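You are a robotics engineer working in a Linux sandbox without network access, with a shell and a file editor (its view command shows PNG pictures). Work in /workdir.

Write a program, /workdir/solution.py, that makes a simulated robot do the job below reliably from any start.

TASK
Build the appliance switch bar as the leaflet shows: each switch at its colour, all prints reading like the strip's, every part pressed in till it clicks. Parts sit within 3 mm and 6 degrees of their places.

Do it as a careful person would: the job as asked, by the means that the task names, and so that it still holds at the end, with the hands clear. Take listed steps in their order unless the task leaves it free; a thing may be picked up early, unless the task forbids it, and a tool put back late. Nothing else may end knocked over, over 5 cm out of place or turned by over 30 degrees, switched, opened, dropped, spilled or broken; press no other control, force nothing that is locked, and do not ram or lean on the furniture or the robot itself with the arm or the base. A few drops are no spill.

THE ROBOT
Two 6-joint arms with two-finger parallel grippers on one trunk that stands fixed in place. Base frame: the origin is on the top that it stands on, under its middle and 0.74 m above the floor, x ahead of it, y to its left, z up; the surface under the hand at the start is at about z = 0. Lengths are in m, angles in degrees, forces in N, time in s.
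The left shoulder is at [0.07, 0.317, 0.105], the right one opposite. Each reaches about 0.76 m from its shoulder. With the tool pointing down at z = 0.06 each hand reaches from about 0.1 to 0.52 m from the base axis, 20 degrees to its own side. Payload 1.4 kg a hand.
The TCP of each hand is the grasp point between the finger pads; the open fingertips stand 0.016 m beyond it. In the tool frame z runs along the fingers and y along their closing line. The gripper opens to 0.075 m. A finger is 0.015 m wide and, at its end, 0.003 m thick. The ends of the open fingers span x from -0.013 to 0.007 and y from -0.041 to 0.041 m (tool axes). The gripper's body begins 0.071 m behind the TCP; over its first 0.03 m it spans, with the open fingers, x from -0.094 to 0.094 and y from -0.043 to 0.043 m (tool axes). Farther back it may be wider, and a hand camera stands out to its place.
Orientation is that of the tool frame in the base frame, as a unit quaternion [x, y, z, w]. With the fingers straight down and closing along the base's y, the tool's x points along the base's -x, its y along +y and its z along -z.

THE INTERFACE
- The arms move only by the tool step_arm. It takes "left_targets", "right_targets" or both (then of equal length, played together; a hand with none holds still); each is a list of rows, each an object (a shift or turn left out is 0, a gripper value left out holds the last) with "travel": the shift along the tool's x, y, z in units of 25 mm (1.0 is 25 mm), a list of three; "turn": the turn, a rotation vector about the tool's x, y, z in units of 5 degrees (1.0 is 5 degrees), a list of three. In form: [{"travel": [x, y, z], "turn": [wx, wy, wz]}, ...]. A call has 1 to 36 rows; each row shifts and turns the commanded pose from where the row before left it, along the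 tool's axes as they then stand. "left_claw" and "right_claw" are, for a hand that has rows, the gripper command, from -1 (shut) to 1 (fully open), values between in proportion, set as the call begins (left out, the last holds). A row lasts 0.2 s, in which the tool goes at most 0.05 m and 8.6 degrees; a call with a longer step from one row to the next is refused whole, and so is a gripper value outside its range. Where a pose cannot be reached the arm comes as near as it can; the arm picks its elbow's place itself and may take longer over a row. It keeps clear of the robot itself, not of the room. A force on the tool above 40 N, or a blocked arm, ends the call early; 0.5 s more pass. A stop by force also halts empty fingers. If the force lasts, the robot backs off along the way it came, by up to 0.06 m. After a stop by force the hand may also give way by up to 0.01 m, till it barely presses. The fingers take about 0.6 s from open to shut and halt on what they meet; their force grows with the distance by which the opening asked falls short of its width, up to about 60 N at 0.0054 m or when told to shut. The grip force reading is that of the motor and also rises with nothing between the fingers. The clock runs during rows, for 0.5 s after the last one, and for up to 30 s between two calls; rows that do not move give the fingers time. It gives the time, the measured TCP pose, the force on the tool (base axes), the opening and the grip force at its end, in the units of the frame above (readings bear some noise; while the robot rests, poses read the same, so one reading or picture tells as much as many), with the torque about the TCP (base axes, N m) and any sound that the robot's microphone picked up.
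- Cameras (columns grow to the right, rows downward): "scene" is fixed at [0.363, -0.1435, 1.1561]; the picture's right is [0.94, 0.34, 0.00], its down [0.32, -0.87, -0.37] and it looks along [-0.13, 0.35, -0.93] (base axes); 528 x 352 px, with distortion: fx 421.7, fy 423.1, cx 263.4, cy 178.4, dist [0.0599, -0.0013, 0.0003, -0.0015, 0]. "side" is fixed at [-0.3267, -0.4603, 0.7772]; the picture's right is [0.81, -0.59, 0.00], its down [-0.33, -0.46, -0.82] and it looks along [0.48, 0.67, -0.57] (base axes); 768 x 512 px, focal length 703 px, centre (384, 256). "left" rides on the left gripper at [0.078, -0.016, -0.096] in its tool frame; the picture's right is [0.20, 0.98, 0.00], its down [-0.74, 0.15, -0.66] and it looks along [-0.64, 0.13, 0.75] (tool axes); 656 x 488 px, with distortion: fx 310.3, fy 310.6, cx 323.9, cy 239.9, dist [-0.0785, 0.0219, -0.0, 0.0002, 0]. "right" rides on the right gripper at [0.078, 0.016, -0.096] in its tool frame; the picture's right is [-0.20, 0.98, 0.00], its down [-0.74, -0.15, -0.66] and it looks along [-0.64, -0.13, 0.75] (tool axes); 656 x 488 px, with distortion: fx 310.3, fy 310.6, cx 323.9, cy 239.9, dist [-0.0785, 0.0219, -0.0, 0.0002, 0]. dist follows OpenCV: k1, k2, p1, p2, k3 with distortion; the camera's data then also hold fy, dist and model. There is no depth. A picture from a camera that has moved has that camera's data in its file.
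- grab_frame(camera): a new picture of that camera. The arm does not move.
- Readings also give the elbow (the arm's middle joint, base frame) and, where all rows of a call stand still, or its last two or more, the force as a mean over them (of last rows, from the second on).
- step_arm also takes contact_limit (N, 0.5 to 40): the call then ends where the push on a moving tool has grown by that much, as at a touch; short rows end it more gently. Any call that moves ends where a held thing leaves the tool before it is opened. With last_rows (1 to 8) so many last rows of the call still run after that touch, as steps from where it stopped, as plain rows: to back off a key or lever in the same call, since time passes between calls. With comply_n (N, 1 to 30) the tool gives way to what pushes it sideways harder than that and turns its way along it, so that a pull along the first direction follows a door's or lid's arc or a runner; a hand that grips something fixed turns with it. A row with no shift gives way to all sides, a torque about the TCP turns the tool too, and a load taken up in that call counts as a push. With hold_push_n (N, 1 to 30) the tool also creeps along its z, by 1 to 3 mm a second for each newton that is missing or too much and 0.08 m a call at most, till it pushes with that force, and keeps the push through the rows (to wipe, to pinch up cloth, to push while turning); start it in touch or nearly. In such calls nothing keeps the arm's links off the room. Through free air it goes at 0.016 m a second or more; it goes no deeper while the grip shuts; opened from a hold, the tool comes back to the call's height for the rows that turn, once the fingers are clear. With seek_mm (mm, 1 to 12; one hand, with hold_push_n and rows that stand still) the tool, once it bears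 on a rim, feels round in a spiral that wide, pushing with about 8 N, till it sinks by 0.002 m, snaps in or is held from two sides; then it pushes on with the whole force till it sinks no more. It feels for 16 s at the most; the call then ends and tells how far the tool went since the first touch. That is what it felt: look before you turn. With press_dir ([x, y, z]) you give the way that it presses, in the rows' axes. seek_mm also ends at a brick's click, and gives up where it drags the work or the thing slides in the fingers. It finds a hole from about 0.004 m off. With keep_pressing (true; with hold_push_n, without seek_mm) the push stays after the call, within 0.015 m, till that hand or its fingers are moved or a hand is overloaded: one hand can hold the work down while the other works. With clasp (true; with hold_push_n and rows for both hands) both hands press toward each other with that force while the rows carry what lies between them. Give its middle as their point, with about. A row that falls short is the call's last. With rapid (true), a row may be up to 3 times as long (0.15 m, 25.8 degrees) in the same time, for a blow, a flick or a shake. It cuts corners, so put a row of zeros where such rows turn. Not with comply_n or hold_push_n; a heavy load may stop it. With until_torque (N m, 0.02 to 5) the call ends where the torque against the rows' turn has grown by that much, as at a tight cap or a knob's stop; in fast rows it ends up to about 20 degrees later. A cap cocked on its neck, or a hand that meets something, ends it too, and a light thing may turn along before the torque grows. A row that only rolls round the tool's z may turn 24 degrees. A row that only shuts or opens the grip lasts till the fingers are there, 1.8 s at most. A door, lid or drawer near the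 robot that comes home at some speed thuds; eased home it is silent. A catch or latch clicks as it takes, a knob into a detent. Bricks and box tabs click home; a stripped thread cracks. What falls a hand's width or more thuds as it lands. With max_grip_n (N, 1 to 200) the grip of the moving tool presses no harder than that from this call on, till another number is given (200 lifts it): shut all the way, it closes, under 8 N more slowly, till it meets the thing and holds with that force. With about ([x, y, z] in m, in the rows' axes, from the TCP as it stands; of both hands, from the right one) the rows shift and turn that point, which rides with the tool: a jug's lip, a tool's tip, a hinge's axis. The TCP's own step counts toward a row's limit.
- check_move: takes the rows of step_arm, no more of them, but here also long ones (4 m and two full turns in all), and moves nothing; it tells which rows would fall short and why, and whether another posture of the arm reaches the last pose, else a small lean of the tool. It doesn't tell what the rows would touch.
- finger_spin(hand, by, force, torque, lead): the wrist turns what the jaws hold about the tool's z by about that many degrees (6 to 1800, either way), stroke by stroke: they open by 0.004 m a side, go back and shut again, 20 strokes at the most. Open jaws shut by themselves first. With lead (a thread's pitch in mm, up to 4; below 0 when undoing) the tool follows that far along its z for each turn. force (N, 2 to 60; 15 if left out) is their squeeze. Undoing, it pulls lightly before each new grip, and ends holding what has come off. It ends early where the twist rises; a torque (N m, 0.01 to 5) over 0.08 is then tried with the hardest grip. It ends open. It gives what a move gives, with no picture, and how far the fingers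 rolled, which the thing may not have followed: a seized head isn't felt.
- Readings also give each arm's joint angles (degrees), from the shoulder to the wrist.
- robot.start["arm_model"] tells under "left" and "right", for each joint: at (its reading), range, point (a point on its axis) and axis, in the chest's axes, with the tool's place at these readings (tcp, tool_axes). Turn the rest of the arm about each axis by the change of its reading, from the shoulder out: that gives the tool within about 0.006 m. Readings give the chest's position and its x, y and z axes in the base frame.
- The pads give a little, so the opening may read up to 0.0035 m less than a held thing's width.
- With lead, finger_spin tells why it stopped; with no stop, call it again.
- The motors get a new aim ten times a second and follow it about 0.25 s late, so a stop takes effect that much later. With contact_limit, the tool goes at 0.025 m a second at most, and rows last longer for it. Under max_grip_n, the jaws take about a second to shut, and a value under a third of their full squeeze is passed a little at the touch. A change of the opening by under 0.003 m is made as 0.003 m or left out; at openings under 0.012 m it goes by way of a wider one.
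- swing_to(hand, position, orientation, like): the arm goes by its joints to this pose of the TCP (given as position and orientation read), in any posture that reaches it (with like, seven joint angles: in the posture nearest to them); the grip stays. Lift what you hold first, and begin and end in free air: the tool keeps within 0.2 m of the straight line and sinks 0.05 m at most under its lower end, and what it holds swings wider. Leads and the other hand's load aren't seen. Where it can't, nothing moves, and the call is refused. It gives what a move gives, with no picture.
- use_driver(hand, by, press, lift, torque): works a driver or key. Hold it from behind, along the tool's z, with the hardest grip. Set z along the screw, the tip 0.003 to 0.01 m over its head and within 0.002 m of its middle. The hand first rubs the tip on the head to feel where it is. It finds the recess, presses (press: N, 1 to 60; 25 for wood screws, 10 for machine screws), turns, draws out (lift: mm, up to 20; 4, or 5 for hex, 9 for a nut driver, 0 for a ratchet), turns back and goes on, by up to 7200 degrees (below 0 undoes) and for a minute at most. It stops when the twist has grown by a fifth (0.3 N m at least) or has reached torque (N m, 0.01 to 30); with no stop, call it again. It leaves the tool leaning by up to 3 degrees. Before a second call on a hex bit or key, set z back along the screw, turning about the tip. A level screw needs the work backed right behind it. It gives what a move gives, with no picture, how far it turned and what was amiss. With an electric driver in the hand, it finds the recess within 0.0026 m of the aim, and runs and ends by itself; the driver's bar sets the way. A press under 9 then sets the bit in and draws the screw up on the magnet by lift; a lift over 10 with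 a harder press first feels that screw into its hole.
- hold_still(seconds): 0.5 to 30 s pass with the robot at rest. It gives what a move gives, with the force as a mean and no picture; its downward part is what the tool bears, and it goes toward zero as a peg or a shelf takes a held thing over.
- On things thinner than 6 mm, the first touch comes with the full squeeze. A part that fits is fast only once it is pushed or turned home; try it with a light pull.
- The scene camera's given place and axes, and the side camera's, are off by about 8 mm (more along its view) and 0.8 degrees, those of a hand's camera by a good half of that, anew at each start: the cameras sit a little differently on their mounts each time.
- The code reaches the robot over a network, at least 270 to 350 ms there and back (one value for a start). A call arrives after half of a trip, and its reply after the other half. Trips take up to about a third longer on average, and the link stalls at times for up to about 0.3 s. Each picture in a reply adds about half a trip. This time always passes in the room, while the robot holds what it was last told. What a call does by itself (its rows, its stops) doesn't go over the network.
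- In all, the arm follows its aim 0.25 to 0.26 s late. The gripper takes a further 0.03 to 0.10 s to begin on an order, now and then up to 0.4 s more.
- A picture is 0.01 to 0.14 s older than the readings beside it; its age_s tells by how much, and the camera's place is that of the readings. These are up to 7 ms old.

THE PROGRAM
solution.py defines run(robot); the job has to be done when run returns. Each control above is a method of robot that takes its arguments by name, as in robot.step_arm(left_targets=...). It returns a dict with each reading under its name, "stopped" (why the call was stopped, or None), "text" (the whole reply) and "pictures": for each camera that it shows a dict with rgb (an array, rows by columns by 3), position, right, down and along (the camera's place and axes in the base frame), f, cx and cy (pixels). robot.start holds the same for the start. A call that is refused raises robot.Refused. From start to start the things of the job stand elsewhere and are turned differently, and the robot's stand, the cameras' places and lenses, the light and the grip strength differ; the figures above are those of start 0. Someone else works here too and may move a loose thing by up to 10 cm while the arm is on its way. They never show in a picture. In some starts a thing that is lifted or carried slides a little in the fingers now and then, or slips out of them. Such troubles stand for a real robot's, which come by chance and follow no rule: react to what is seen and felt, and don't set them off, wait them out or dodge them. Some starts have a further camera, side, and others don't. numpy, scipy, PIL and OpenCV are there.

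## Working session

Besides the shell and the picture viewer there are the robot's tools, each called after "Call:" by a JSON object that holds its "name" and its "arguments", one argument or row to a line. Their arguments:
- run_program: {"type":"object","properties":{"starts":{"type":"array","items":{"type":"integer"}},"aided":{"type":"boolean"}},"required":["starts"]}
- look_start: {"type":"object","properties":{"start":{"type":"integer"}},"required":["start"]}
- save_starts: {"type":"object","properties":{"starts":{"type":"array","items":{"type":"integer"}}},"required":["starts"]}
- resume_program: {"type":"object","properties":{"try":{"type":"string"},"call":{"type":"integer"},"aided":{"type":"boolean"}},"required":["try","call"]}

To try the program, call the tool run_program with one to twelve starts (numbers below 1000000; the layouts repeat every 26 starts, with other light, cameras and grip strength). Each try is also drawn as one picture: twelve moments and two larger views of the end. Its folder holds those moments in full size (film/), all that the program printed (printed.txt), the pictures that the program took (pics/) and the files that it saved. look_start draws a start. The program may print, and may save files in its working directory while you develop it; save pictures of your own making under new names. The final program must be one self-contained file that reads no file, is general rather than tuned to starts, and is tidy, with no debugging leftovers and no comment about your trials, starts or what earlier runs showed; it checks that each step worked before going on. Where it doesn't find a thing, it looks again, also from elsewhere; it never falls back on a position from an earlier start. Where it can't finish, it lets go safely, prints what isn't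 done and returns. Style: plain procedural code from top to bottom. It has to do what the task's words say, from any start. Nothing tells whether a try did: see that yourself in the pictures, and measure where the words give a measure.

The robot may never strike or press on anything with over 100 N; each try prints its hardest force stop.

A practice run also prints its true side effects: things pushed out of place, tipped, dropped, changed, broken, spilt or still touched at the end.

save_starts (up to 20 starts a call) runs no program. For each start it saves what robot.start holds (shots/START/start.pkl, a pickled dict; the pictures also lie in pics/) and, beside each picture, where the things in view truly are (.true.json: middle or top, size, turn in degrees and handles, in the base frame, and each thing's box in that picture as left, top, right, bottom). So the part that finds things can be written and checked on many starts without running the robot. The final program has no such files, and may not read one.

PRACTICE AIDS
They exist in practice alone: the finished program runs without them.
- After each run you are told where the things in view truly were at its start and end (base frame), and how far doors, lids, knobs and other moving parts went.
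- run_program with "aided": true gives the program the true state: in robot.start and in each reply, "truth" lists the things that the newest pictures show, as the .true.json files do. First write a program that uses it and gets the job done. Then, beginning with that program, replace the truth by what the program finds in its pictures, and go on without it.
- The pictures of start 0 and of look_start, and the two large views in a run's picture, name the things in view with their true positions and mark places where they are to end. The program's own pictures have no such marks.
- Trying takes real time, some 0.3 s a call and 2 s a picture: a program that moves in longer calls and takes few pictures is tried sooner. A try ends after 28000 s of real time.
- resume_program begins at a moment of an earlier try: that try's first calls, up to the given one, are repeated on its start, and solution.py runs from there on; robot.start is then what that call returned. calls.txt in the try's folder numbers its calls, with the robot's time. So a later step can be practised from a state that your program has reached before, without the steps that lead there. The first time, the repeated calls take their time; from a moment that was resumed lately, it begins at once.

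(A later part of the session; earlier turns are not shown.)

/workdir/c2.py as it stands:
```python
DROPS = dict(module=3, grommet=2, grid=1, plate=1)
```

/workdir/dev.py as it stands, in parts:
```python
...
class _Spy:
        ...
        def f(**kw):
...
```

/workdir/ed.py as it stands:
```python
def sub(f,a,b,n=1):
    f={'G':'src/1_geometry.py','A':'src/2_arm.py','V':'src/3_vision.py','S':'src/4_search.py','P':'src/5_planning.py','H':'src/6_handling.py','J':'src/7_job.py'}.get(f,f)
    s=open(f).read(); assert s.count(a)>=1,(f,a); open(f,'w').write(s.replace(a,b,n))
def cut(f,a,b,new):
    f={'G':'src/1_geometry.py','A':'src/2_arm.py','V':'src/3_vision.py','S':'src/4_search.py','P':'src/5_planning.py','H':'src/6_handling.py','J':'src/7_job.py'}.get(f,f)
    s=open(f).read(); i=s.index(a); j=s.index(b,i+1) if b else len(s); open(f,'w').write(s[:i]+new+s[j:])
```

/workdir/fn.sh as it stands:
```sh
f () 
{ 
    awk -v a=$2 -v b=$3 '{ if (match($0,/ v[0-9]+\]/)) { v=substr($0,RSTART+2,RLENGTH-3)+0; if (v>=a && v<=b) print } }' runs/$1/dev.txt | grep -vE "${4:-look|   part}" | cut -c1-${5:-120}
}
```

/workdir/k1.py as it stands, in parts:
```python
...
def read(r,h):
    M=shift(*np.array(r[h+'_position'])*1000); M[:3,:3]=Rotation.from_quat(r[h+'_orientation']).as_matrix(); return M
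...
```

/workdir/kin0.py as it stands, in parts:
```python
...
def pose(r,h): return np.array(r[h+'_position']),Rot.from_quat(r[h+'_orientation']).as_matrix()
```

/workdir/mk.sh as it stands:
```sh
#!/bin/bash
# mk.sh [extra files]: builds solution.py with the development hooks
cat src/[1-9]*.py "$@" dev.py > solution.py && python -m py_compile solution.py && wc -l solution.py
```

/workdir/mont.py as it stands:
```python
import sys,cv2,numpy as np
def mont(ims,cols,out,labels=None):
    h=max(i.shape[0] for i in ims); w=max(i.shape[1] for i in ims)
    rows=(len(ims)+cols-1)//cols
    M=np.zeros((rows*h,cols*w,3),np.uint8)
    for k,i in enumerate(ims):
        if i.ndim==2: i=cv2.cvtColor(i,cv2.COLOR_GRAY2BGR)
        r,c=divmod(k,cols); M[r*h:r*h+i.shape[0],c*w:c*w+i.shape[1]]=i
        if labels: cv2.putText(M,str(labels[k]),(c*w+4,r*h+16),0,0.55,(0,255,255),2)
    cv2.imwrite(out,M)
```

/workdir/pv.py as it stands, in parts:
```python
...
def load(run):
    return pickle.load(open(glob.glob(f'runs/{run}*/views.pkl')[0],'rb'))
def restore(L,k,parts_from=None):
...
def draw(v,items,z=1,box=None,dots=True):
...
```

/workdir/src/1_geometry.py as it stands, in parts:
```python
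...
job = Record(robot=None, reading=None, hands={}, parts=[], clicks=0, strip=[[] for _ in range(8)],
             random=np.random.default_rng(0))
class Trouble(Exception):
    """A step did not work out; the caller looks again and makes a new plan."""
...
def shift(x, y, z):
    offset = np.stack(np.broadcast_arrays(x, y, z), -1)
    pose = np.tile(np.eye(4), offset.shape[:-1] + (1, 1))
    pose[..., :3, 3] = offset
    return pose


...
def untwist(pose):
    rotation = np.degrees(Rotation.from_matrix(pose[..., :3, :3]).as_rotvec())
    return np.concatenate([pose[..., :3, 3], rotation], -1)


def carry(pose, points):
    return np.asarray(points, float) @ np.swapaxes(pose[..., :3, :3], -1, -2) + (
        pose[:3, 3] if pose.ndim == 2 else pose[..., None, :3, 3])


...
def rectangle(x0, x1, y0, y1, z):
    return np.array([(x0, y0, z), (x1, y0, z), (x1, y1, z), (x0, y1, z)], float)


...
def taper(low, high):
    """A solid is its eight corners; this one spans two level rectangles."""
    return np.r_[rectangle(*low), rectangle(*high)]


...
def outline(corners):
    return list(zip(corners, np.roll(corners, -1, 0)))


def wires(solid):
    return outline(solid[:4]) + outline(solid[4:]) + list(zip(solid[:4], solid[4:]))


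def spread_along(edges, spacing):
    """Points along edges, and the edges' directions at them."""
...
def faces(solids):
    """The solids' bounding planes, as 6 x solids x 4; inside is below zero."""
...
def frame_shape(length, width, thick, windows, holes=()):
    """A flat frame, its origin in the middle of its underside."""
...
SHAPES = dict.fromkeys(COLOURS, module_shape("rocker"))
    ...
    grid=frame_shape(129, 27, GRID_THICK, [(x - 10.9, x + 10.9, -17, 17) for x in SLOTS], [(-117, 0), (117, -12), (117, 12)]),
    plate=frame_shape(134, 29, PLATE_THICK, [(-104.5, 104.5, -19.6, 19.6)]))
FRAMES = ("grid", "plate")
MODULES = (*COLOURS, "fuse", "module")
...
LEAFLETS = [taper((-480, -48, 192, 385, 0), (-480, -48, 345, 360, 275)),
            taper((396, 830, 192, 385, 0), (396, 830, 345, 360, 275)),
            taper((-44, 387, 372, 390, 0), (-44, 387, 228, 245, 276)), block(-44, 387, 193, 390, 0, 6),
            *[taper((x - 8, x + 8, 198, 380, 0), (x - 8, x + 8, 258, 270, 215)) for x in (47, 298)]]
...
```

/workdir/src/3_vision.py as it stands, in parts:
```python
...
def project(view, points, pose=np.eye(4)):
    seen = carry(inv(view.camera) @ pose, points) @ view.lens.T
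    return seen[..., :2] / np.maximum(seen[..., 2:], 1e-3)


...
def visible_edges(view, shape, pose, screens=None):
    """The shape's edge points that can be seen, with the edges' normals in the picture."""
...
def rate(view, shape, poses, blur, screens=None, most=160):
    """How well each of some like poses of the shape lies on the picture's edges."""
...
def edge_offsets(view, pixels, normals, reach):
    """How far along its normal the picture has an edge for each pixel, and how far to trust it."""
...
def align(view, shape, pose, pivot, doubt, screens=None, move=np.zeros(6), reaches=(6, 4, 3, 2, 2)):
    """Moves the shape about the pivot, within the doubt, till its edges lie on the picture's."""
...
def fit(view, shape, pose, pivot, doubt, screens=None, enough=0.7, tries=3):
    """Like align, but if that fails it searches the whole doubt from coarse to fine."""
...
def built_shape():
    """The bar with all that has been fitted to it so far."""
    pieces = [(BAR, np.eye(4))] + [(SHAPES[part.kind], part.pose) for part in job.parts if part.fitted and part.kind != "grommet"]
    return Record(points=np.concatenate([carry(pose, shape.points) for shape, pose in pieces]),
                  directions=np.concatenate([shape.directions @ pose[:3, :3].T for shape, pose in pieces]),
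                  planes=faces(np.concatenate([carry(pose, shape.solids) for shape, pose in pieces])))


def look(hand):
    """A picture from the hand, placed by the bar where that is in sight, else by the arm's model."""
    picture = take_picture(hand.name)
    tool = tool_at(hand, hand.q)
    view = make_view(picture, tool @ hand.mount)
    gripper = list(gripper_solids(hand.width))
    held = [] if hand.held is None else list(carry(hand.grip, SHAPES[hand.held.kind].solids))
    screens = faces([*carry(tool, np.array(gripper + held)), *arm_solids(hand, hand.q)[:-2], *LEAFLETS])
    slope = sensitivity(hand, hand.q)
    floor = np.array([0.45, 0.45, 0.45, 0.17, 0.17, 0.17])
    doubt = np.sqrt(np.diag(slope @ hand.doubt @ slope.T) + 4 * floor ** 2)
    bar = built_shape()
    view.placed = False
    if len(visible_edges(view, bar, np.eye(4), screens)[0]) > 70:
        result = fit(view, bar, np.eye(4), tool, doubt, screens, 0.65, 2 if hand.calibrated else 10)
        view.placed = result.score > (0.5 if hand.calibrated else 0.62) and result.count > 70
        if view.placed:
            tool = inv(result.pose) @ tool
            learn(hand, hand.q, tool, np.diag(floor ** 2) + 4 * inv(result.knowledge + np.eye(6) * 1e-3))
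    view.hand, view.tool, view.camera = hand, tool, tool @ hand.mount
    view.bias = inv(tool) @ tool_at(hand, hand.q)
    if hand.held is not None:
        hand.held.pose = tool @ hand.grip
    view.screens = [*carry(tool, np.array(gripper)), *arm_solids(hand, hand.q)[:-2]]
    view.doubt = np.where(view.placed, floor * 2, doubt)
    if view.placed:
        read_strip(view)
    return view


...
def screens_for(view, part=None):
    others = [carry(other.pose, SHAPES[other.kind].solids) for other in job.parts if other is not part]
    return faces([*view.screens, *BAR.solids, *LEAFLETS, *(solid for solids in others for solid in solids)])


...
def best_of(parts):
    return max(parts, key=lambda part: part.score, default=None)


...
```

View /workdir/v/a.png

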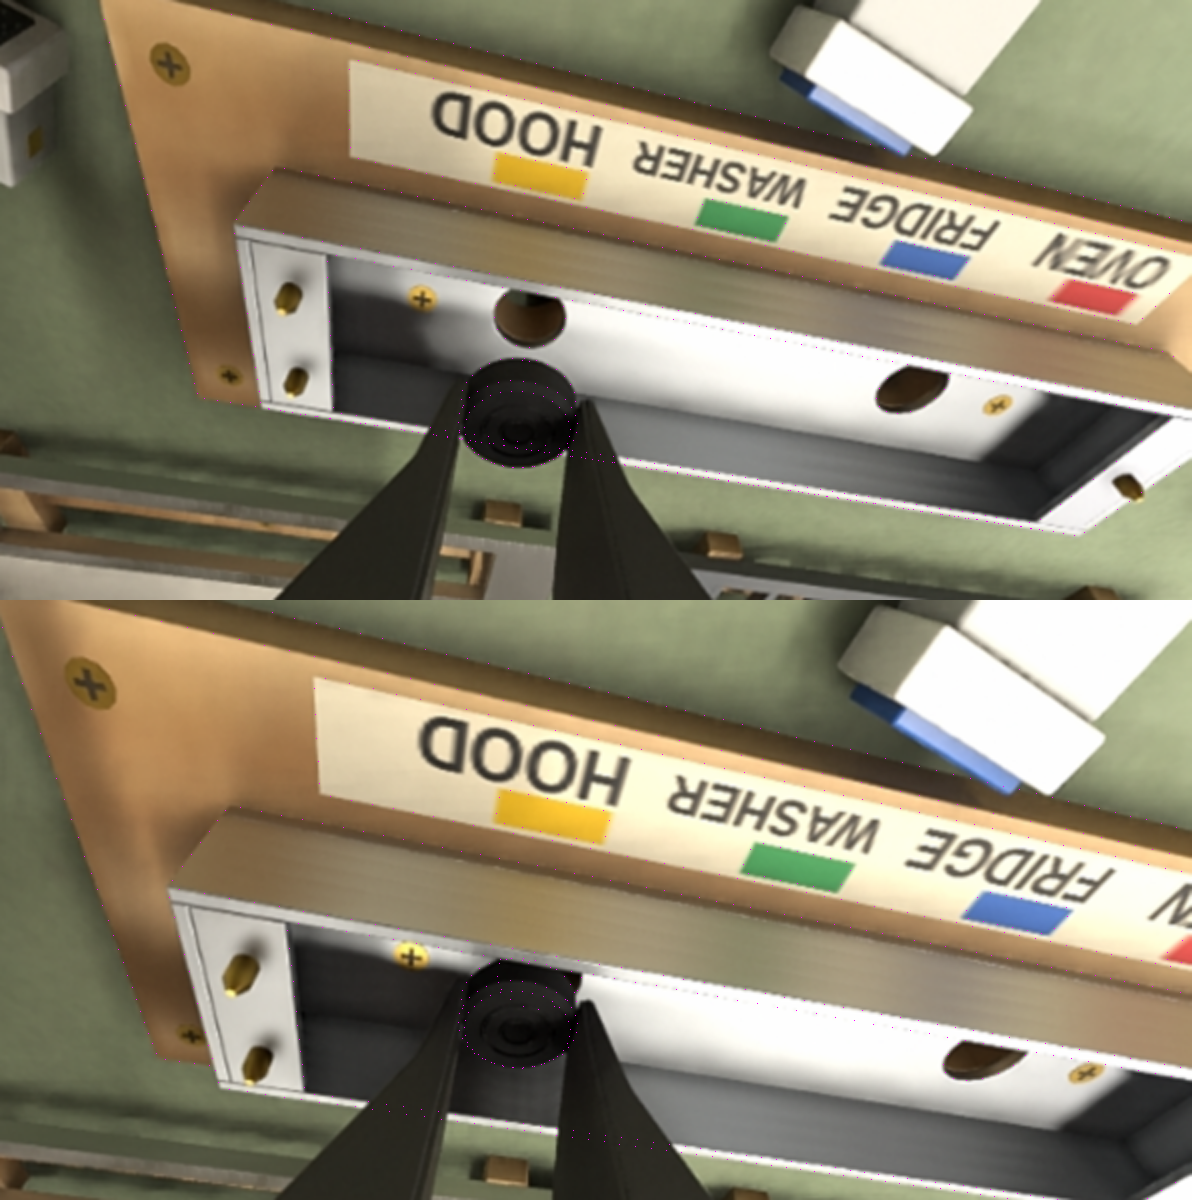

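```bash
cd /workdir; export OMP_NUM_THREADS=1; cat > g5.py <<'EOF'
from pv import *
import re,os,time
tot=0; sc=[]
for d in sorted(sum((glob.glob(f'runs/{a}*') for a in sys.argv[1:]),[])):
    if not os.path.exists(d+'/views.pkl'): continue
    L=pickle.load(open(d+'/views.pkl','rb')); out=[]
    for k,e in enumerate(L):
        if not e['placed']: continue
        v=restore(L,k); h=v.hand; bar=built_shape(); tot+=1
        held=[] if h.held is None else list(carry(v.tool@h.grip,SHAPES[h.held.kind].solids)); scr=faces([*v.screens,*held,*LEAFLETS])
        db=np.array([1,1,1,.4,.4,.4]); r0=align(v,bar,np.eye(4),v.tool,db,scr,reaches=(2,2)); sc.append(r0.score)
        xs=np.arange(-14,14.1,0.5); s=rate(v,bar,shift(xs,0,0),3,scr,most=2000); x=xs[s.argmax()]
        if abs(x)>1.2:
            r=align(v,bar,shift(x,0,0),v.tool,db,scr)
            out.append('%d%s:%.1f(%.2f>%.2f n%d)'%(k,h.name[0],(v.tool-inv(r.pose)@v.tool)[0,3],r0.score,r.score,r0.count))
    print(d[5:],' '.join(out),flush=True)
print(tot,np.percentile(sc,[1,5,25,50,75]))
EOF
(python g5.py 029 > o1.txt &  python g5.py 032 > o2.txt; wait); cat o1.txt o2.txt
```

```text
029_start27 6l:-11.2(0.77>0.65 n421) 33l:-12.4(0.85>0.69 n164) 34l:-10.9(0.78>0.80 n147) 89l:-1.8(0.64>0.68 n493) 109l:-11.0(0.66>0.53 n279)
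029_start29 5l:-11.6(0.92>0.76 n333) 14l:-11.0(1.00>0.96 n103) 29l:-14.4(0.79>0.65 n161) 30l:-11.8(0.80>0.81 n141) 45l:-11.4(0.81>0.66 n201)
029_start30 1l:3.2(0.73>0.87 n647) 15l:-12.4(0.69>0.53 n403) 28l:-13.9(0.74>0.62 n135) 29l:-11.3(0.78>0.73 n141)
029_start32 32l:-12.3(0.87>0.69 n163) 33l:-12.4(0.79>0.75 n144) 58l:-11.2(0.79>0.59 n121) 78l:2.2(0.71>0.70 n275)
029_start34 2l:-2.1(0.69>0.79 n665) 26r:-14.0(0.94>0.90 n98) 37l:-13.9(0.88>0.80 n187) 40r:-14.6(0.88>0.79 n338) 69r:-9.5(0.61>0.57 n613) 104l:-12.6(0.62>0.49 n503) 130l:-1.2(0.94>0.95 n132)
029_start36 7l:-11.0(0.88>0.76 n164) 14l:-12.8(0.77>0.65 n441) 26l:-13.2(0.86>0.70 n161) 27l:-10.0(0.79>0.76 n140)
029_start37 33l:-12.8(0.82>0.80 n151) 34l:-12.0(0.90>0.83 n145) 35l:-14.2(0.74>0.77 n99) 36l:-12.7(0.94>0.87 n136)
029_start38 14l:-14.0(1.00>0.97 n81) 28l:-12.4(0.80>0.69 n143) 29l:-12.3(0.79>0.80 n139)
029_start39 1l:2.7(0.83>0.92 n704) 5l:-12.1(0.94>0.77 n328) 26l:-13.5(0.94>0.86 n220) 27l:-0.5(0.96>0.96 n224) 28l:-13.5(0.94>0.86 n224) 31l:-13.0(0.86>0.71 n162) 32l:-11.5(0.80>0.83 n138)
029_start41 8l:-13.8(0.77>0.67 n363) 31l:-14.1(0.83>0.76 n181)
029_start42 6l:-13.4(0.59>0.49 n217) 26l:-1.3(0.95>0.89 n216) 34l:-10.3(0.85>0.73 n155) 35l:-9.6(0.79>0.72 n133) 41l:-7.5(0.99>0.91 n78) 42l:-13.6(0.85>0.71 n173) 43l:-13.3(0.79>0.64 n100) 47l:-11.5(0.86>0.73 n295) 73l:1.2(0.70>0.72 n223)
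029_start50 7l:-12.9(0.85>0.73 n421) 14l:-14.7(0.71>0.60 n321) 22r:-1.4(0.85>0.84 n314) 35l:-12.7(0.81>0.69 n150) 36l:-11.4(0.81>0.76 n138) 118l:-1.7(0.61>0.62 n683) 119l:-1.4(0.62>0.61 n742)
1182 [0.61 0.69 0.8  0.87 0.91]
032_start52 29l:-13.0(0.92>0.83 n243) 32l:-13.9(0.89>0.66 n147) 33l:-12.8(0.59>0.70 n140)
032_start53 11l:-14.4(0.69>0.54 n288) 27l:-10.4(0.84>0.70 n165) 28l:-11.4(0.80>0.81 n154) 33r:-0.6(0.71>0.71 n812) 34r:-4.6(0.85>0.81 n742) 113l:-0.9(0.59>0.61 n503) 114l:-14.3(0.67>0.63 n332)
032_start54 11l:-11.4(0.89>0.76 n307) 30l:-10.8(0.84>0.75 n160) 31l:-11.2(0.76>0.77 n151) 32l:-12.3(0.80>0.80 n141) 33l:-12.7(0.77>0.79 n142) 34l:-11.2(0.80>0.81 n142)
032_start59 17l:2.3(0.71>0.68 n181) 20l:-11.5(0.95>0.86 n227) 23l:-13.0(0.85>0.73 n157) 24l:-10.6(0.76>0.80 n137) 25l:-13.1(0.79>0.78 n138) 26l:-12.8(0.77>0.78 n138) 27l:-11.9(0.77>0.79 n138) 44l:-9.8(0.64>0.54 n271) 45l:-9.5(0.65>0.56 n126) 86l:-0.6(0.80>0.79 n402)
032_start61 8l:-11.5(0.83>0.69 n408) 29l:-10.4(0.83>0.73 n161) 30l:-12.6(0.79>0.80 n146) 43l:-13.9(0.81>0.64 n302) 59r:5.3(0.73>0.90 n1200) 61r:4.5(0.75>0.89 n1098) 62r:-0.4(0.71>0.70 n1112) 122l:-1.2(0.80>0.66 n327)
032_start69 10l:-12.5(0.80>0.64 n206) 38l:-13.8(0.82>0.81 n214) 82r:-1.7(0.68>0.69 n798) 111r:-7.2(0.62>0.58 n795)
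032_start70 7l:-11.3(0.88>0.75 n402) 32l:-12.4(0.78>0.67 n138) 33l:-11.2(0.82>0.83 n131) 34l:-10.8(0.80>0.83 n132) 35l:-11.3(0.81>0.83 n129) 36l:-10.9(0.79>0.80 n132)
032_start72 27l:-14.0(0.70>0.65 n158) 28l:-10.9(0.83>0.81 n149) 29l:-11.9(0.79>0.81 n150)
032_start73 26l:-11.9(0.87>0.70 n163) 27l:-11.4(0.82>0.81 n148) 28l:-12.0(0.81>0.84 n140) 29l:-10.9(0.81>0.82 n149) 30l:-11.8(0.81>0.81 n141)
032_start77 2l:5.2(0.84>0.97 n487) 27l:-14.1(0.89>0.64 n145) 28l:-11.9(0.81>0.76 n134) 79l:-13.1(1.00>0.79 n73) 87l:-12.0(0.87>0.81 n101)
1017 [0.62 0.69 0.79 0.86 0.91]
```

```bash
cd /workdir; export OMP_NUM_THREADS=1; cat > _e.py <<'EOF'
from ed import *
sub('V','''def look(hand):''','''def fit_bar(view, bar, tool, doubt, screens, tries):
    """Most of the bar's edges run along it and still match when it is off lengthwise, so slid fits are tried too."""
    first = fit(view, bar, np.eye(4), tool, doubt, screens, 0.65, tries)
    moves = untwist(inv(tool) @ shift((-6, -3, 3, 6), 0, 0) @ first.pose @ tool)
    slid = best_of(align(view, bar, np.eye(4), tool, doubt, screens, move) for move in moves)
    return slid if slid.score > first.score + 0.04 else first


def look(hand):''')
sub('V','result = fit(view, bar, np.eye(4), tool, doubt, screens, 0.65, 2 if hand.calibrated else 10)','result = fit_bar(view, bar, tool, doubt, screens, 2 if hand.calibrated else 10)')
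EOF
python _e.py; cat > g6.py <<'EOF'
from pv import *
import re,os,time
tot=0; t0=time.time()
for d in sorted(sum((glob.glob(f'runs/{a}*') for a in sys.argv[1:]),[])):
    if not os.path.exists(d+'/views.pkl'): continue
    L=pickle.load(open(d+'/views.pkl','rb')); out=[]
    for k,e in enumerate(L):
        if not e['placed']: continue
        v=restore(L,k); h=v.hand; bar=built_shape(); tot+=1
        held=[] if h.held is None else list(carry(v.tool@h.grip,SHAPES[h.held.kind].solids)); scr=faces([*v.screens,*held,*LEAFLETS])
        db=np.array([1,1,1,.4,.4,.4])*(4 if k<3 else 1); r0=align(v,bar,np.eye(4),v.tool,db,scr); r=fit_bar(v,bar,v.tool,db,scr,0)
        if r.score!=r0.score: out.append('%d%s:%s(%.2f>%.2f n%d)'%(k,h.name[0],(inv(r.pose)@v.tool-v.tool)[:3,3].round(1).tolist(),r0.score,r.score,r0.count))
    print(d[5:],' '.join(out),flush=True)
print(tot,(time.time()-t0)/tot)
EOF
(python g6.py 029 > o1.txt &  python g6.py 032 > o2.txt; wait); cat o1.txt o2.txt
```

```text
029_start27 
029_start29 
029_start30 1l:[-3.0, 0.2, -0.1](0.73>0.89 n649) 8l:[-0.5, -0.0, -0.6](0.76>0.83 n155)
029_start32 
029_start34 2l:[2.1, -0.1, 0.2](0.68>0.79 n666) 69r:[0.8, 0.2, -0.1](0.63>0.70 n613)
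029_start36 134l:[1.7, 0.1, 0.1](0.70>0.74 n1018)
029_start37 71l:[-0.1, -0.3, -0.0](0.76>0.80 n71)
029_start38 
029_start39 1l:[-2.8, 0.2, -0.1](0.83>0.92 n704) 89l:[-0.2, 0.1, 0.2](0.82>0.86 n769)
029_start41 
029_start42 
029_start50 64l:[0.0, -0.0, -0.2](0.89>0.93 n89) 80l:[0.0, 0.1, 0.5](0.67>0.71 n530) 127l:[0.1, -0.0, -0.2](0.77>0.84 n873)
1182 0.08720053755087295
032_start52 95l:[1.5, 0.0, -0.0](0.76>0.84 n769)
032_start53 
032_start54 
032_start59 
032_start61 59r:[-5.2, 0.1, 0.5](0.73>0.90 n1200) 61r:[-4.3, -0.1, 0.7](0.76>0.89 n1099)
032_start69 83l:[0.2, -0.1, 0.1](0.60>0.67 n150) 84l:[0.7, -0.4, 0.4](0.59>0.69 n184)
032_start70 
032_start72 
032_start73 
032_start77 2l:[-5.2, -0.0, 0.1](0.86>0.97 n492)
1017 0.08996195099229541
```

```bash
cd /workdir; export OMP_NUM_THREADS=1; cat > _e.py <<'EOF'
from ed import *
sub('V','def fit_bar(view, bar, tool, doubt, screens, tries):','def fit_bar(view, bar, tool, doubt, screens, thorough):')
sub('V','first = fit(view, bar, np.eye(4), tool, doubt, screens, 0.65, tries)','first = fit(view, bar, np.eye(4), tool, doubt, screens, *((0.82, 10) if thorough else (0.65, 2)))')
sub('V','fit_bar(view, bar, tool, doubt, screens, 2 if hand.calibrated else 10)','fit_bar(view, bar, tool, doubt, screens, not hand.calibrated)')
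EOF
python _e.py; for r in runs/029* runs/032*; do echo -n "${r:5} "; awk '/PICK plate/{g=1} g&&/ line /{l=$0; sub(/.*line /,"",l); sub(/ True/,"",l)} g&&/enter|SEEK/{s=$0; sub(/^[^]]*\] */,"",s); sub(/ \[[^]]*,.*/,"",s); sub(/reached /,"",s); gsub(/ +/," ",s); printf "%s | ", s} g&&/BLOCKED/{printf "B "} END{print ""}' $r/dev.txt | cut -c1-330; done
```

```text
029_start27 enter -1 2.3 [-0. 0.5] | 
029_start29 enter -1 2.6 [0.6 1. ] | 
029_start30 enter -1 2.3 [-1.1 0.6] | 
029_start32 enter -1 4.3 [0.1 0. ] | SEEK 3.3 [ 1.6 -0.8] | B enter -1 5.4 [-0.1 -0.1] | SEEK 1.9 [-2.2 0.3] | 
029_start34 enter -1 0.9 [-0.7 0. ] | 
029_start36 enter -1 2.4 [-0.4 -0.4] | 
029_start37 enter -1 2.4 [0.2 1. ] | 
029_start38 enter -1 1.2 [0.3 0.5] | 
029_start39 enter -1 2.5 [-0.9 0.2] | 
029_start41 enter -1 2.3 [ 1. -0.2] | 
029_start42 enter -1 2.5 [0.9 0.4] | 
029_start50 enter -1 2.4 [0.3 1. ] | 
032_start52 enter -1 3.6 [-0.5 1.1] | SEEK 0.5 [ 0.6 -1.2] | 
032_start53 enter -1 3.1 [-0.9 0.2] | SEEK 1.1 [ 0.4 -0. ] | 
032_start54 enter -1 3.4 [-0.8 0.7] | SEEK 2.0 [-3. -2.6] | 
032_start59 enter -1 5.7 [-0.7 0.6] | SEEK 4.0 [-1.2 -0.3] | B enter -1 4.2 [-1.2 -0.1] | SEEK 3.1 [-1.7 -0.4] | B enter -1 5.4 [-0.1 0.4] | SEEK 3.5 [-1.5 -0.2] | B enter -1 4.2 [-0.4 0. ] | SEEK 2.9 [-0.8 -0.1] | 
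032_start61 enter -1 2.9 [0.7 0.5] | 
032_start69 enter -1 2.4 [ 0.2 -0.1] | 
032_start70 enter -1 1.0 [-1. 1.] | 
032_start71 
032_start72 enter -1 3.1 [-0.1 -0.3] | SEEK 0.9 [-1.2 -0.6] | 
032_start73 enter -1 1.7 [-0.5 0.5] | 
032_start74 
032_start77 enter -1 2.5 [0.1 1.2] | 
```

```bash
cd /workdir; export OMP_NUM_THREADS=1; cat > g7.py <<'EOF'
from pv import *
import re,os,time
for d in sorted(sum((glob.glob(f'runs/{a}*') for a in sys.argv[1:]),[])):
    if not os.path.exists(d+'/views.pkl'): continue
    L=pickle.load(open(d+'/views.pkl','rb')); out=[]
    for k,e in enumerate(L):
        h=e['hand']
        if h.held is None or h.held.kind not in FRAMES: continue
        v=restore(L,k); h=v.hand; pose=v.tool@h.grip; sh=SHAPES[h.held.kind]; scr=screens_for(v,h.held); pads=v.tool@shift(0,0,10)
        r0=align(v,sh,pose,pads,(.4,.3,.4,.4,.5,.4),scr)
        r=best_of(align(v,sh,pose,pads,(3,.8,3,1.5,6,1.5),scr,np.array([x,0,0,0,0,0.])) for x in (-6,-3,0,3,6))
        out.append('%s%.2f'%(h.held.kind[0],r0.score)+('>%.2f%s'%(r.score,untwist(inv(pose)@r.pose).round(1).tolist()) if r.score>r0.score+0.04 else ''))
    print(d[5:],' '.join(out),flush=True)
EOF
python g7.py 032 029_start32; . ./fn.sh; f 032_start59 120 132 "look|   part|REPLY" 130
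```

```text
029_start32 g0.92 g0.95 g0.94 p0.60 p0.55>0.77[0.0, 0.2, 0.4, -2.1, -0.3, -0.1] p0.70>0.88[-0.0, -0.5, 1.3, -2.3, 0.6, 0.1] p0.84 p0.74>0.81[0.0, -0.0, 0.2, -1.3, -0.4, -0.2] p0.81 p0.88
032_start52 g0.91 g0.95 g0.98 p0.61 p0.55 p0.48>0.62[0.0, 0.1, 0.5, -1.6, 0.1, -0.2]
032_start53 g0.87 g0.91 g0.90 p0.64 p0.56>0.63[0.0, -0.2, 1.0, 0.1, -1.0, -0.2] p0.63>0.78[0.0, 0.1, 0.4, -2.1, 0.0, -0.0]
032_start54 g0.90 g0.90 g0.95 g0.94 g0.94 g0.95 p0.57 p0.60>0.66[0.0, -0.2, 1.2, 0.1, -1.2, -0.2] p0.47>0.64[-0.1, -0.2, -0.6, 1.0, 1.6, -0.2] p0.58>0.63[-0.0, -0.0, 0.6, -0.0, 0.3, -0.1]
032_start59 g0.90 g0.93 g0.96 g0.94 g0.94 g0.94 p0.58 p0.53 p0.72 p0.66>0.77[-0.0, -0.5, 1.4, -2.4, 0.3, 0.1] p0.89 p0.76>0.88[-0.0, -0.1, 0.6, -1.7, 0.1, -0.0] p0.51>0.91[0.1, 0.0, -0.4, 0.3, -3.5, -0.8] p0.76 p0.77>0.81[0.0, 0.1, 0.0, -1.6, -0.5, -0.2] p0.83 p0.68 p0.87 p0.83
032_start61 g0.87 g0.89 g0.92 p0.54>0.58[-0.0, 0.2, 0.7, -0.5, -0.1, -0.1] p0.61>0.70[0.0, -0.1, 0.8, -0.7, 0.5, 0.3] p0.71 p0.76
032_start69 g0.82 g0.88 g0.91 p0.81 p0.68>0.72[2.2, 0.1, -0.1, 0.7, -0.2, 0.1] p0.69>0.75[-0.5, -0.0, -0.1, -0.7, 0.2, 0.0] p0.68
032_start70 g0.83>0.88[1.3, 0.0, 0.8, -0.2, -0.2, -0.1] g0.90 g0.90 g0.89 g0.89 g0.89 p0.51>0.58[-0.0, 0.1, 0.4, -0.3, 0.2, 0.3] p0.58>0.66[0.0, 0.1, 0.4, -1.4, -0.2, 0.1] p0.73>0.85[-0.0, -0.1, 0.5, -2.0, 0.3, -0.2] p0.71>0.82[-0.0, -0.1, 0.5, -1.7, 0.8, -0.1]
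032_start72 g0.88 g0.92 g0.91 g0.94 p0.62 p0.64 p0.54>0.75[-0.0, -0.0, 0.5, -2.1, 0.1, -0.2] p0.67 p0.66>0.71[0.0, -0.1, 0.3, -0.9, -0.1, -0.0] p0.71>0.78[-0.0, -0.1, 0.3, -1.7, 0.0, -0.1]
032_start73 g0.89 g0.94 g0.92 g0.94 g0.93 g0.95 p0.55 p0.66 p0.68>0.74[0.0, 0.0, 1.7, 0.4, 0.9, 0.2] p0.64>0.72[0.0, -0.1, 1.0, -0.3, 0.2, 0.2]
032_start77 g0.90 g0.88 g0.95 p0.61 p0.64>0.72[-0.0, -0.1, 0.8, -1.0, 0.5, 0.3] p0.67
[591 1238s v120]   hold 0.72 0.71 n 162 w 57.3 [-0.   0.  -0.  -0.1  0.1 -0. ]
[591 1238s v120]   line [-1.5, 0.0, 0.4, 0.4, 1.3, 0.1] True
[593 1240s v121]   hold 0.66 0.77 n 197 w 57.3 [-0.  -0.5  1.4 -2.4  0.3  0.1]
[593 1240s v121]   line [-0.7, -0.5, 2.2, -1.9, 1.2, 0.1] True
[598 1247s v122]   hold 0.89 0.93 n 196 w 57.3 [-0.  -0.3  0.5 -0.   0.2  0.1]
[598 1247s v122]   line [-0.7, -0.3, 0.4, 0.5, 1.1, 0.1] True
[600 1249s v123]   hold 0.76 0.88 n 192 w 57.3 [-0.  -0.1  0.6 -1.7  0.1 -0. ]
[600 1249s v123]   line [-0.0, -0.9, 0.8, -1.0, 1.1, 0.3] True
[601 1253s v123]    enter -1 reached 5.7 [-0.7  0.6] [0.9, -0.1, 5.2]
[602 1270s v123]    SEEK reached 4.0 [-1.2 -0.3] [3.0, -2.8, 7.0]
[602 1270s v123]    BLOCKED
[605 1273s v124]   hold 0.51 0.91 n 185 w 57.4 [ 0.1  0.  -0.4  0.3 -3.5 -0.8]
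[605 1273s v124]   line [-1.2, -1.2, 3.3, 1.6, -0.3, -0.0] True
[610 1280s v125]   hold 0.76 0.77 n 185 w 57.4 [ 0.  -0.   0.   0.1 -0.   0. ]
[610 1280s v125]   line [-0.4, 0.3, 1.2, 0.3, -0.0, 0.1] True
[611 1284s v125]    enter -1 reached 4.2 [-1.2 -0.1] [1.3, -1.4, 5.7]
[612 1301s v125]    SEEK reached 3.1 [-1.7 -0.4] [0.0, -7.1, 9.8]
[612 1301s v125]    BLOCKED
[615 1304s v126]   hold 0.77 0.81 n 187 w 57.4 [ 0.   0.2 -0.2 -0.3 -0.1 -0. ]
[615 1304s v126]   line [-1.9, -1.0, 0.4, 0.8, 0.0, 0.1] True
[617 1306s v127]   hold 0.83 0.83 n 187 w 57.4 [ 0.  -0.  -0.  -0.2 -0.1 -0.1]
[617 1306s v127]   line [0.1, -0.6, -0.8, 0.4, -0.8, 0.0] True
[618 1310s v127]    enter -1 reached 5.4 [-0.1  0.4] [2.0, -1.2, 4.7]
[619 1327s v127]    SEEK reached 3.5 [-1.5 -0.2] [1.1, -4.8, 7.3]
[619 1327s v127]    BLOCKED
[621 1330s v127] TROUBLE the part did not go in
[623 1335s v127] PLACE plate [ 0.   0.  56.7] [0. 0. 1.] True 0
[626 1337s v128]   hold 0.68 0.67 n 187 w 57.4 [ 0.   0.  -0.1 -0.1 -0.2 -0.1]
[626 1337s v128]   line [7.4, -5.0, 26.2, -0.5, -0.1, -0.1] True
[630 1344s v129]   hold 0.87 0.89 n 186 w 57.4 [-0.  -0.1  0.1  0.1  0.   0. ]
[630 1344s v129]   line [-0.7, -0.6, -0.0, -0.1, 0.2, 0.0] True
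[632 1346s v130]   hold 0.83 0.81 n 185 w 57.4 [ 0.  -0.   0.   0.2 -0.   0.1]
[632 1346s v130]   line [-0.6, -0.2, -0.1, 0.1, 0.2, 0.1] True
[633 1349s v130]    enter -1 reached 4.2 [-0.4  0. ] [0.9, -1.4, 3.9]
[634 1366s v130]    SEEK reached 2.9 [-0.8 -0.1] [1.3, -3.5, 6.2]
[636 1370s v130]    push 5 f 4.2 moved [0.2 0.2 0.1]
[637 1372s v130]    push 10 f 12.5 moved [ 0.3  0.3 -0.1]
[638 1374s v130]    push 15 f 14.9 moved [ 0.2  0.3 -0.3]
[639 1376s v130]    push 20 f 18.3 moved [ 0.4  0.3 -0.9]
[640 1378s v130]    push 25 f 21.1 moved [ 0.2  0.3 -1.3]
[641 1381s v130]   FITTED plate 11 of 12
[644 1386s v131]   SEATED plate 11 0.77 [-0.2  0.9 -0.8  4.2 -0.1 -0.2]
[644 1386s v131] PRESS plate 0
[652 1405s v132]    push 5 f 7.1 moved [-0.3  1.   1.9]
[653 1408s v132]    push 10 f 11.7 moved [0.1 1.1 1.8]
[654 1410s v132]    push 15 f 14.2 moved [-0.1  1.   1.7]
[655 1412s v132]    push 20 f 17.1 moved [-0.4  1.   0.7]
[660 1423s v132] real time 961 cpu 82
```

```bash
cd /workdir; export OMP_NUM_THREADS=1; cat > g8.py <<'EOF'
from pv import *
ims=[]
for run,k in (('032_start59',119),('032_start59',122),('032_start72',129)):
    L=load(run); v=restore(L,k); h=v.hand
    ims.append(draw(v,[(SHAPES['plate'],v.tool@h.grip)],3,(240,0,430,300)))
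mont(ims,3,'v/a.png')
EOF
python g8.py
```

```text
(no output)
```

View /workdir/v/a.png

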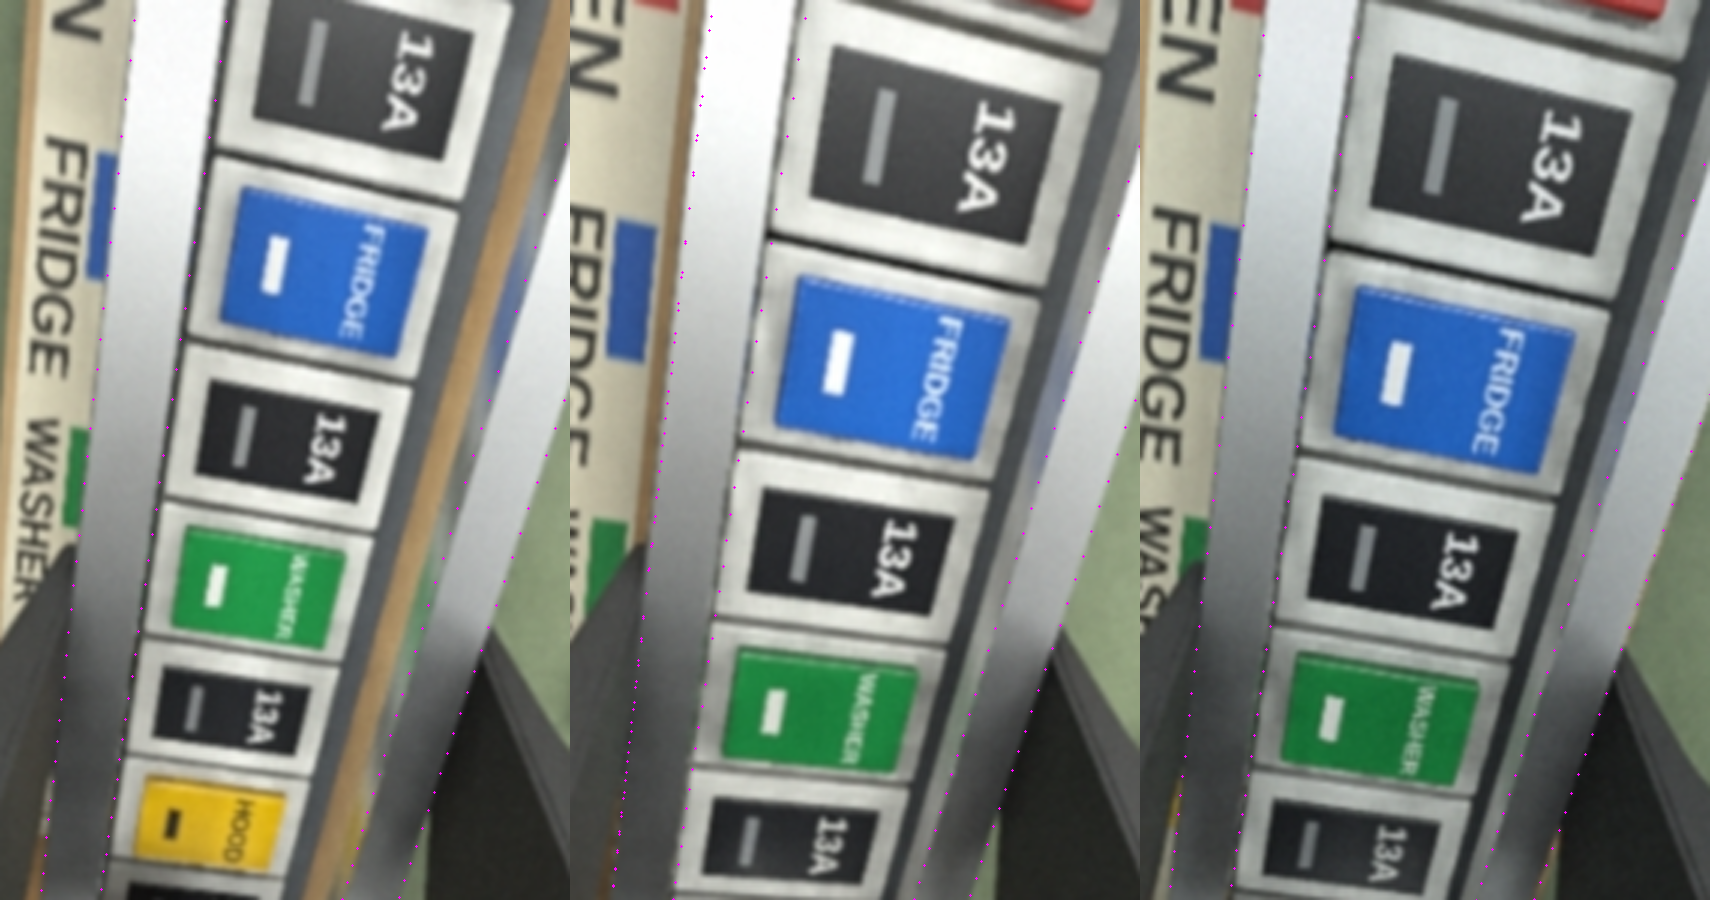

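```bash
cd /workdir; export OMP_NUM_THREADS=1; python - <<'EOF'
import json,glob
t=json.load(open(sorted(glob.glob('shots/0/pics/*scene*true.json')+glob.glob('shots/0/*scene*true.json'))[0]))
for x in (t if isinstance(t,list) else t.get('things',t)):
    if 'plate' in str(x) or 'grid' in str(x): print(x)
EOF
cat > g9.py <<'EOF'
from pv import *
import os
from scipy.optimize import minimize
D=[]
for d in sorted(glob.glob('runs/032*')+glob.glob('runs/029*')):
    if not os.path.exists(d+'/views.pkl'): continue
    L=pickle.load(open(d+'/views.pkl','rb')); ks=[k for k,e in enumerate(L) if e['hand'].held is not None and e['hand'].held.kind=='plate']
    for k in ks[:3]:
        v=restore(L,k); h=v.hand; g=h.grip.copy()
        # square to the fingers
        y=g[:3,1]; c=np.cross(y,(0,np.sign(y[1]),0)); g[:3,:3]=Rotation.from_rotvec(c).as_matrix()@g[:3,:3]
        D.append((v,v.tool@g,screens_for(v,h.held),v.tool@shift(0,0,10)))
print(len(D))
def shape(W,w,t,Lo=134,Li=104.5,under=True,Wt=None):
    s=frame_shape(Lo,W,t,[(-Li,Li,-w,w)]); Wt=Wt or W
    e=wires(taper((-Lo,Lo,-W,W,0),(-Lo,Lo,-Wt,Wt,t)))+outline(rectangle(-Li,Li,-w,w,t))+(outline(rectangle(-Li,Li,-w,w,0)) if under else [])
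    s.points,s.directions=spread_along(e,3.5); return s
def ev(*a,**k):
    s=shape(*a,**k); R=[align(v,s,p,pads,(1.5,.8,2,.5,2,.5),scr) for v,p,scr,pads in D]
    print(a,k,'score %.3f'%np.mean([r.score for r in R]),'n',np.mean([r.count for r in R]).round(),'move',np.mean([r.move for r in R],0),'sd',np.std([r.move for r in R],0),flush=True)
ev(29,19.6,9,under=False); ev(29,19.6,9)
for W in (28.5,29.5): ev(W,19.6,9)
for w in (19.2,20): ev(29,w,9)
for t in (7,8,10): ev(29,19.6,t)
EOF
python g9.py
```

```text
{'name': 'grid frame', 'centre': [0.42, 0.465, 0.017], 'size': [0.258, 0.054, 0.009], 'yaw': -90.0, 'tilt': 0, 'foot_top_z': [0.012, 0.021], 'box': [333, 110, 374, 190]}
{'name': 'clip-on face plate', 'centre': [0.42, 0.155, 0.017], 'size': [0.268, 0.058, 0.009], 'yaw': -90.0, 'tilt': 0, 'foot_top_z': [0.012, 0.021], 'box': [297, 198, 347, 296]}
66
(29, 19.6, 9) {'under': False} score 0.638 n 179.0 move [ 0.01  0.08 -0.25  0.06 -0.01 -0.04] sd [0.13 0.14 0.43 0.08 0.34 0.23]
(29, 19.6, 9) {} score 0.661 n 270.0 move [ 0.11  0.   -1.    0.12 -0.01  0.02] sd [0.16 0.23 0.89 0.19 0.6  0.2 ]
(28.5, 19.6, 9) {} score 0.833 n 282.0 move [ 0.25 -0.19 -1.71  0.07  0.12  0.  ] sd [0.21 0.19 0.74 0.18 0.38 0.21]
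(29.5, 19.6, 9) {} score 0.607 n 265.0 move [ 0.09  0.03 -0.71  0.18 -0.14 -0.01] sd [0.28 0.34 1.09 0.19 0.71 0.18]
(29, 19.2, 9) {} score 0.518 n 271.0 move [ 0.17  0.09 -1.03  0.08 -0.25 -0.03] sd [0.31 0.28 0.7  0.18 0.64 0.2 ]
(29, 20, 9) {} score 0.843 n 276.0 move [-0.07  0.03  0.04  0.22  0.24 -0.  ] sd [0.23 0.14 0.36 0.21 0.3  0.22]
(29, 19.6, 7) {} score 0.640 n 273.0 move [ 0.21 -0.12 -2.03  0.17  0.19  0.01] sd [0.18 0.23 0.93 0.13 0.44 0.21]
(29, 19.6, 8) {} score 0.679 n 272.0 move [ 0.19 -0.05 -1.31  0.1  -0.03  0.  ] sd [0.23 0.21 0.76 0.16 0.5  0.22]
(29, 19.6, 10) {} score 0.614 n 272.0 move [ 0.    0.02 -0.3  -0.13  0.07 -0.03] sd [0.17 0.24 0.79 0.21 0.57 0.21]
```

```bash
cd /workdir; export OMP_NUM_THREADS=1; python - <<'EOF'
s=open('g9.py').read(); s=s[:s.index('ev(29,19.6,9,under')]
s+='''
ev(29,20,9,under=False)
for W,w in ((29,19.9),(29,20.1),(29,20.2),(28.9,20),(28.8,20),(28.9,20.1)): ev(W,w,9)
for t in (8.5,9.5): ev(28.9,20,t)
for Li in (104,105,105.5,106): ev(28.9,20,9,Li=Li)
'''
open('g10.py','w').write(s)
EOF
python g10.py
```

```text
66
(29, 20, 9) {'under': False} score 0.860 n 181.0 move [-0.02  0.07  0.08  0.06  0.21 -0.03] sd [0.15 0.14 0.35 0.1  0.23 0.21]
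(29, 19.9, 9) {} score 0.823 n 275.0 move [-0.05  0.01 -0.19  0.15  0.18 -0.01] sd [0.24 0.15 0.42 0.18 0.32 0.22]
(29, 20.1, 9) {} score 0.844 n 278.0 move [-0.1   0.06  0.22  0.24  0.27 -0.  ] sd [0.25 0.14 0.34 0.21 0.21 0.21]
(29, 20.2, 9) {} score 0.826 n 280.0 move [-0.14  0.08  0.47  0.21  0.32 -0.01] sd [0.28 0.15 0.38 0.18 0.23 0.21]
(28.9, 20, 9) {} score 0.847 n 278.0 move [-0.04 -0.01 -0.19  0.23  0.28 -0.01] sd [0.21 0.14 0.38 0.21 0.29 0.22]
(28.8, 20, 9) {} score 0.843 n 280.0 move [-0.01 -0.05 -0.41  0.21  0.31 -0.01] sd [0.2  0.14 0.4  0.2  0.28 0.21]
(28.9, 20.1, 9) {} score 0.835 n 279.0 move [-0.07  0.02  0.02  0.22  0.3  -0.01] sd [0.22 0.14 0.37 0.19 0.21 0.21]
(28.9, 20, 8.5) {} score 0.837 n 278.0 move [ 0.05 -0.01 -0.61  0.28  0.31  0.  ] sd [0.17 0.14 0.56 0.17 0.21 0.21]
(28.9, 20, 9.5) {} score 0.846 n 278.0 move [-0.08  0.01  0.27  0.04  0.23 -0.03] sd [0.22 0.14 0.35 0.21 0.29 0.23]
(28.9, 20, 9) {'Li': 104} score 0.846 n 276.0 move [ 0.01 -0.01 -0.19  0.22  0.28 -0.01] sd [0.13 0.14 0.37 0.21 0.28 0.22]
(28.9, 20, 9) {'Li': 105} score 0.847 n 277.0 move [-0.02 -0.01 -0.18  0.23  0.28 -0.01] sd [0.19 0.14 0.37 0.21 0.28 0.21]
(28.9, 20, 9) {'Li': 105.5} score 0.847 n 275.0 move [-0.01 -0.01 -0.18  0.23  0.28 -0.01] sd [0.12 0.14 0.37 0.21 0.28 0.21]
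(28.9, 20, 9) {'Li': 106} score 0.848 n 278.0 move [-0.02 -0.01 -0.18  0.23  0.28 -0.01] sd [0.2  0.14 0.38 0.21 0.28 0.21]
```

```bash
cd /workdir; export OMP_NUM_THREADS=1; python - <<'EOF'
s=open('g9.py').read(); a=s[:s.index('D=[]')]; b=s[s.index('def shape('):s.index('def ev(')]
open('g11.py','w').write(a+b+'''
D=[]
for d in sorted(glob.glob('runs/032*')+glob.glob('runs/029*')):
    if not os.path.exists(d+'/views.pkl'): continue
    L=pickle.load(open(d+'/views.pkl','rb')); n=0
    for k,e in enumerate(L):
        P=[p for p,h in zip(e['parts'],e['held']) if p.kind=='plate' and not h and not p.fitted]
        if not P or not e['placed'] or norm(e['camera'][:3,3]-P[0].pose[:3,3])>230 or n>4: continue
        v=restore(L,k); p=[p for p in job.parts if p.kind=='plate'][0]; scr=screens_for(v,p)
        pts,_=visible_edges(v,SHAPES['plate'],p.pose,scr)
        if len(pts)>150: D.append((v,p.pose,scr)); n+=1
print(len(D))
s=shape(29,20,9,under=False); out=[]
for v,p,scr in D:
    r=fit(v,s,p,p,(2,2,1,1,1,2),scr)
    pts,nr=visible_edges(v,s,r.pose,scr); px=project(v,pts,r.pose); off,tr=edge_offsets(v,px,nr,4)
    per=((project(v,pts+np.c_[np.sign(pts[:,0]),0*pts[:,:2]],r.pose)-px)*nr).sum(1)
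    row=[r.score]
    for X in (-134,-104.5,104.5,134):
        m=(np.abs(pts[:,0]-X)<.01)&(tr>0)&(pts[:,2]>8); row.append(np.median(off[m]/per[m]) if m.sum()>3 else np.nan)
    out.append(row)
out=np.array(out); print(np.nanmedian(out,0),np.nanstd(out,0),np.isfinite(out).sum(0)); print(np.nanmedian(out[:,2]-out[:,1]),np.nanmedian(out[:,3]-out[:,4]))
''')
EOF
python g11.py
```

```text
65
[ 0.98 -0.05  0.07 -0.15  0.15] [0.11 0.2  0.04 0.58 0.89] [65 36 36 27 22]
0.13008674494833677 -0.6284007349002086
```

```bash
cd /workdir; export OMP_NUM_THREADS=1; cat > _e.py <<'EOF'
from ed import *
sub('G','[(-104.5, 104.5, -19.6, 19.6)]','[(-104.5, 104.5, -20, 20)]')
EOF
python _e.py; cp -r src src_034; echo "DROPS = dict(module=0, grommet=1, grid=1, plate=0)" > c2.py; cat > x12.py <<'EOF'

_fill0 = fill
def fill(seats):
    if seats[0][0] in MODULES: raise Trouble('stop here')
    return _fill0(seats)
EOF
./mk.sh c1.py c2.py x12.py; sed -i 's/< (0.45 if group == .module. else 0.7)/< (0.45 if group == "module" else 1.0)/' c1.py; ./mk.sh c1.py c2.py x12.py
```

```text
1923 solution.py
1923 solution.py
```

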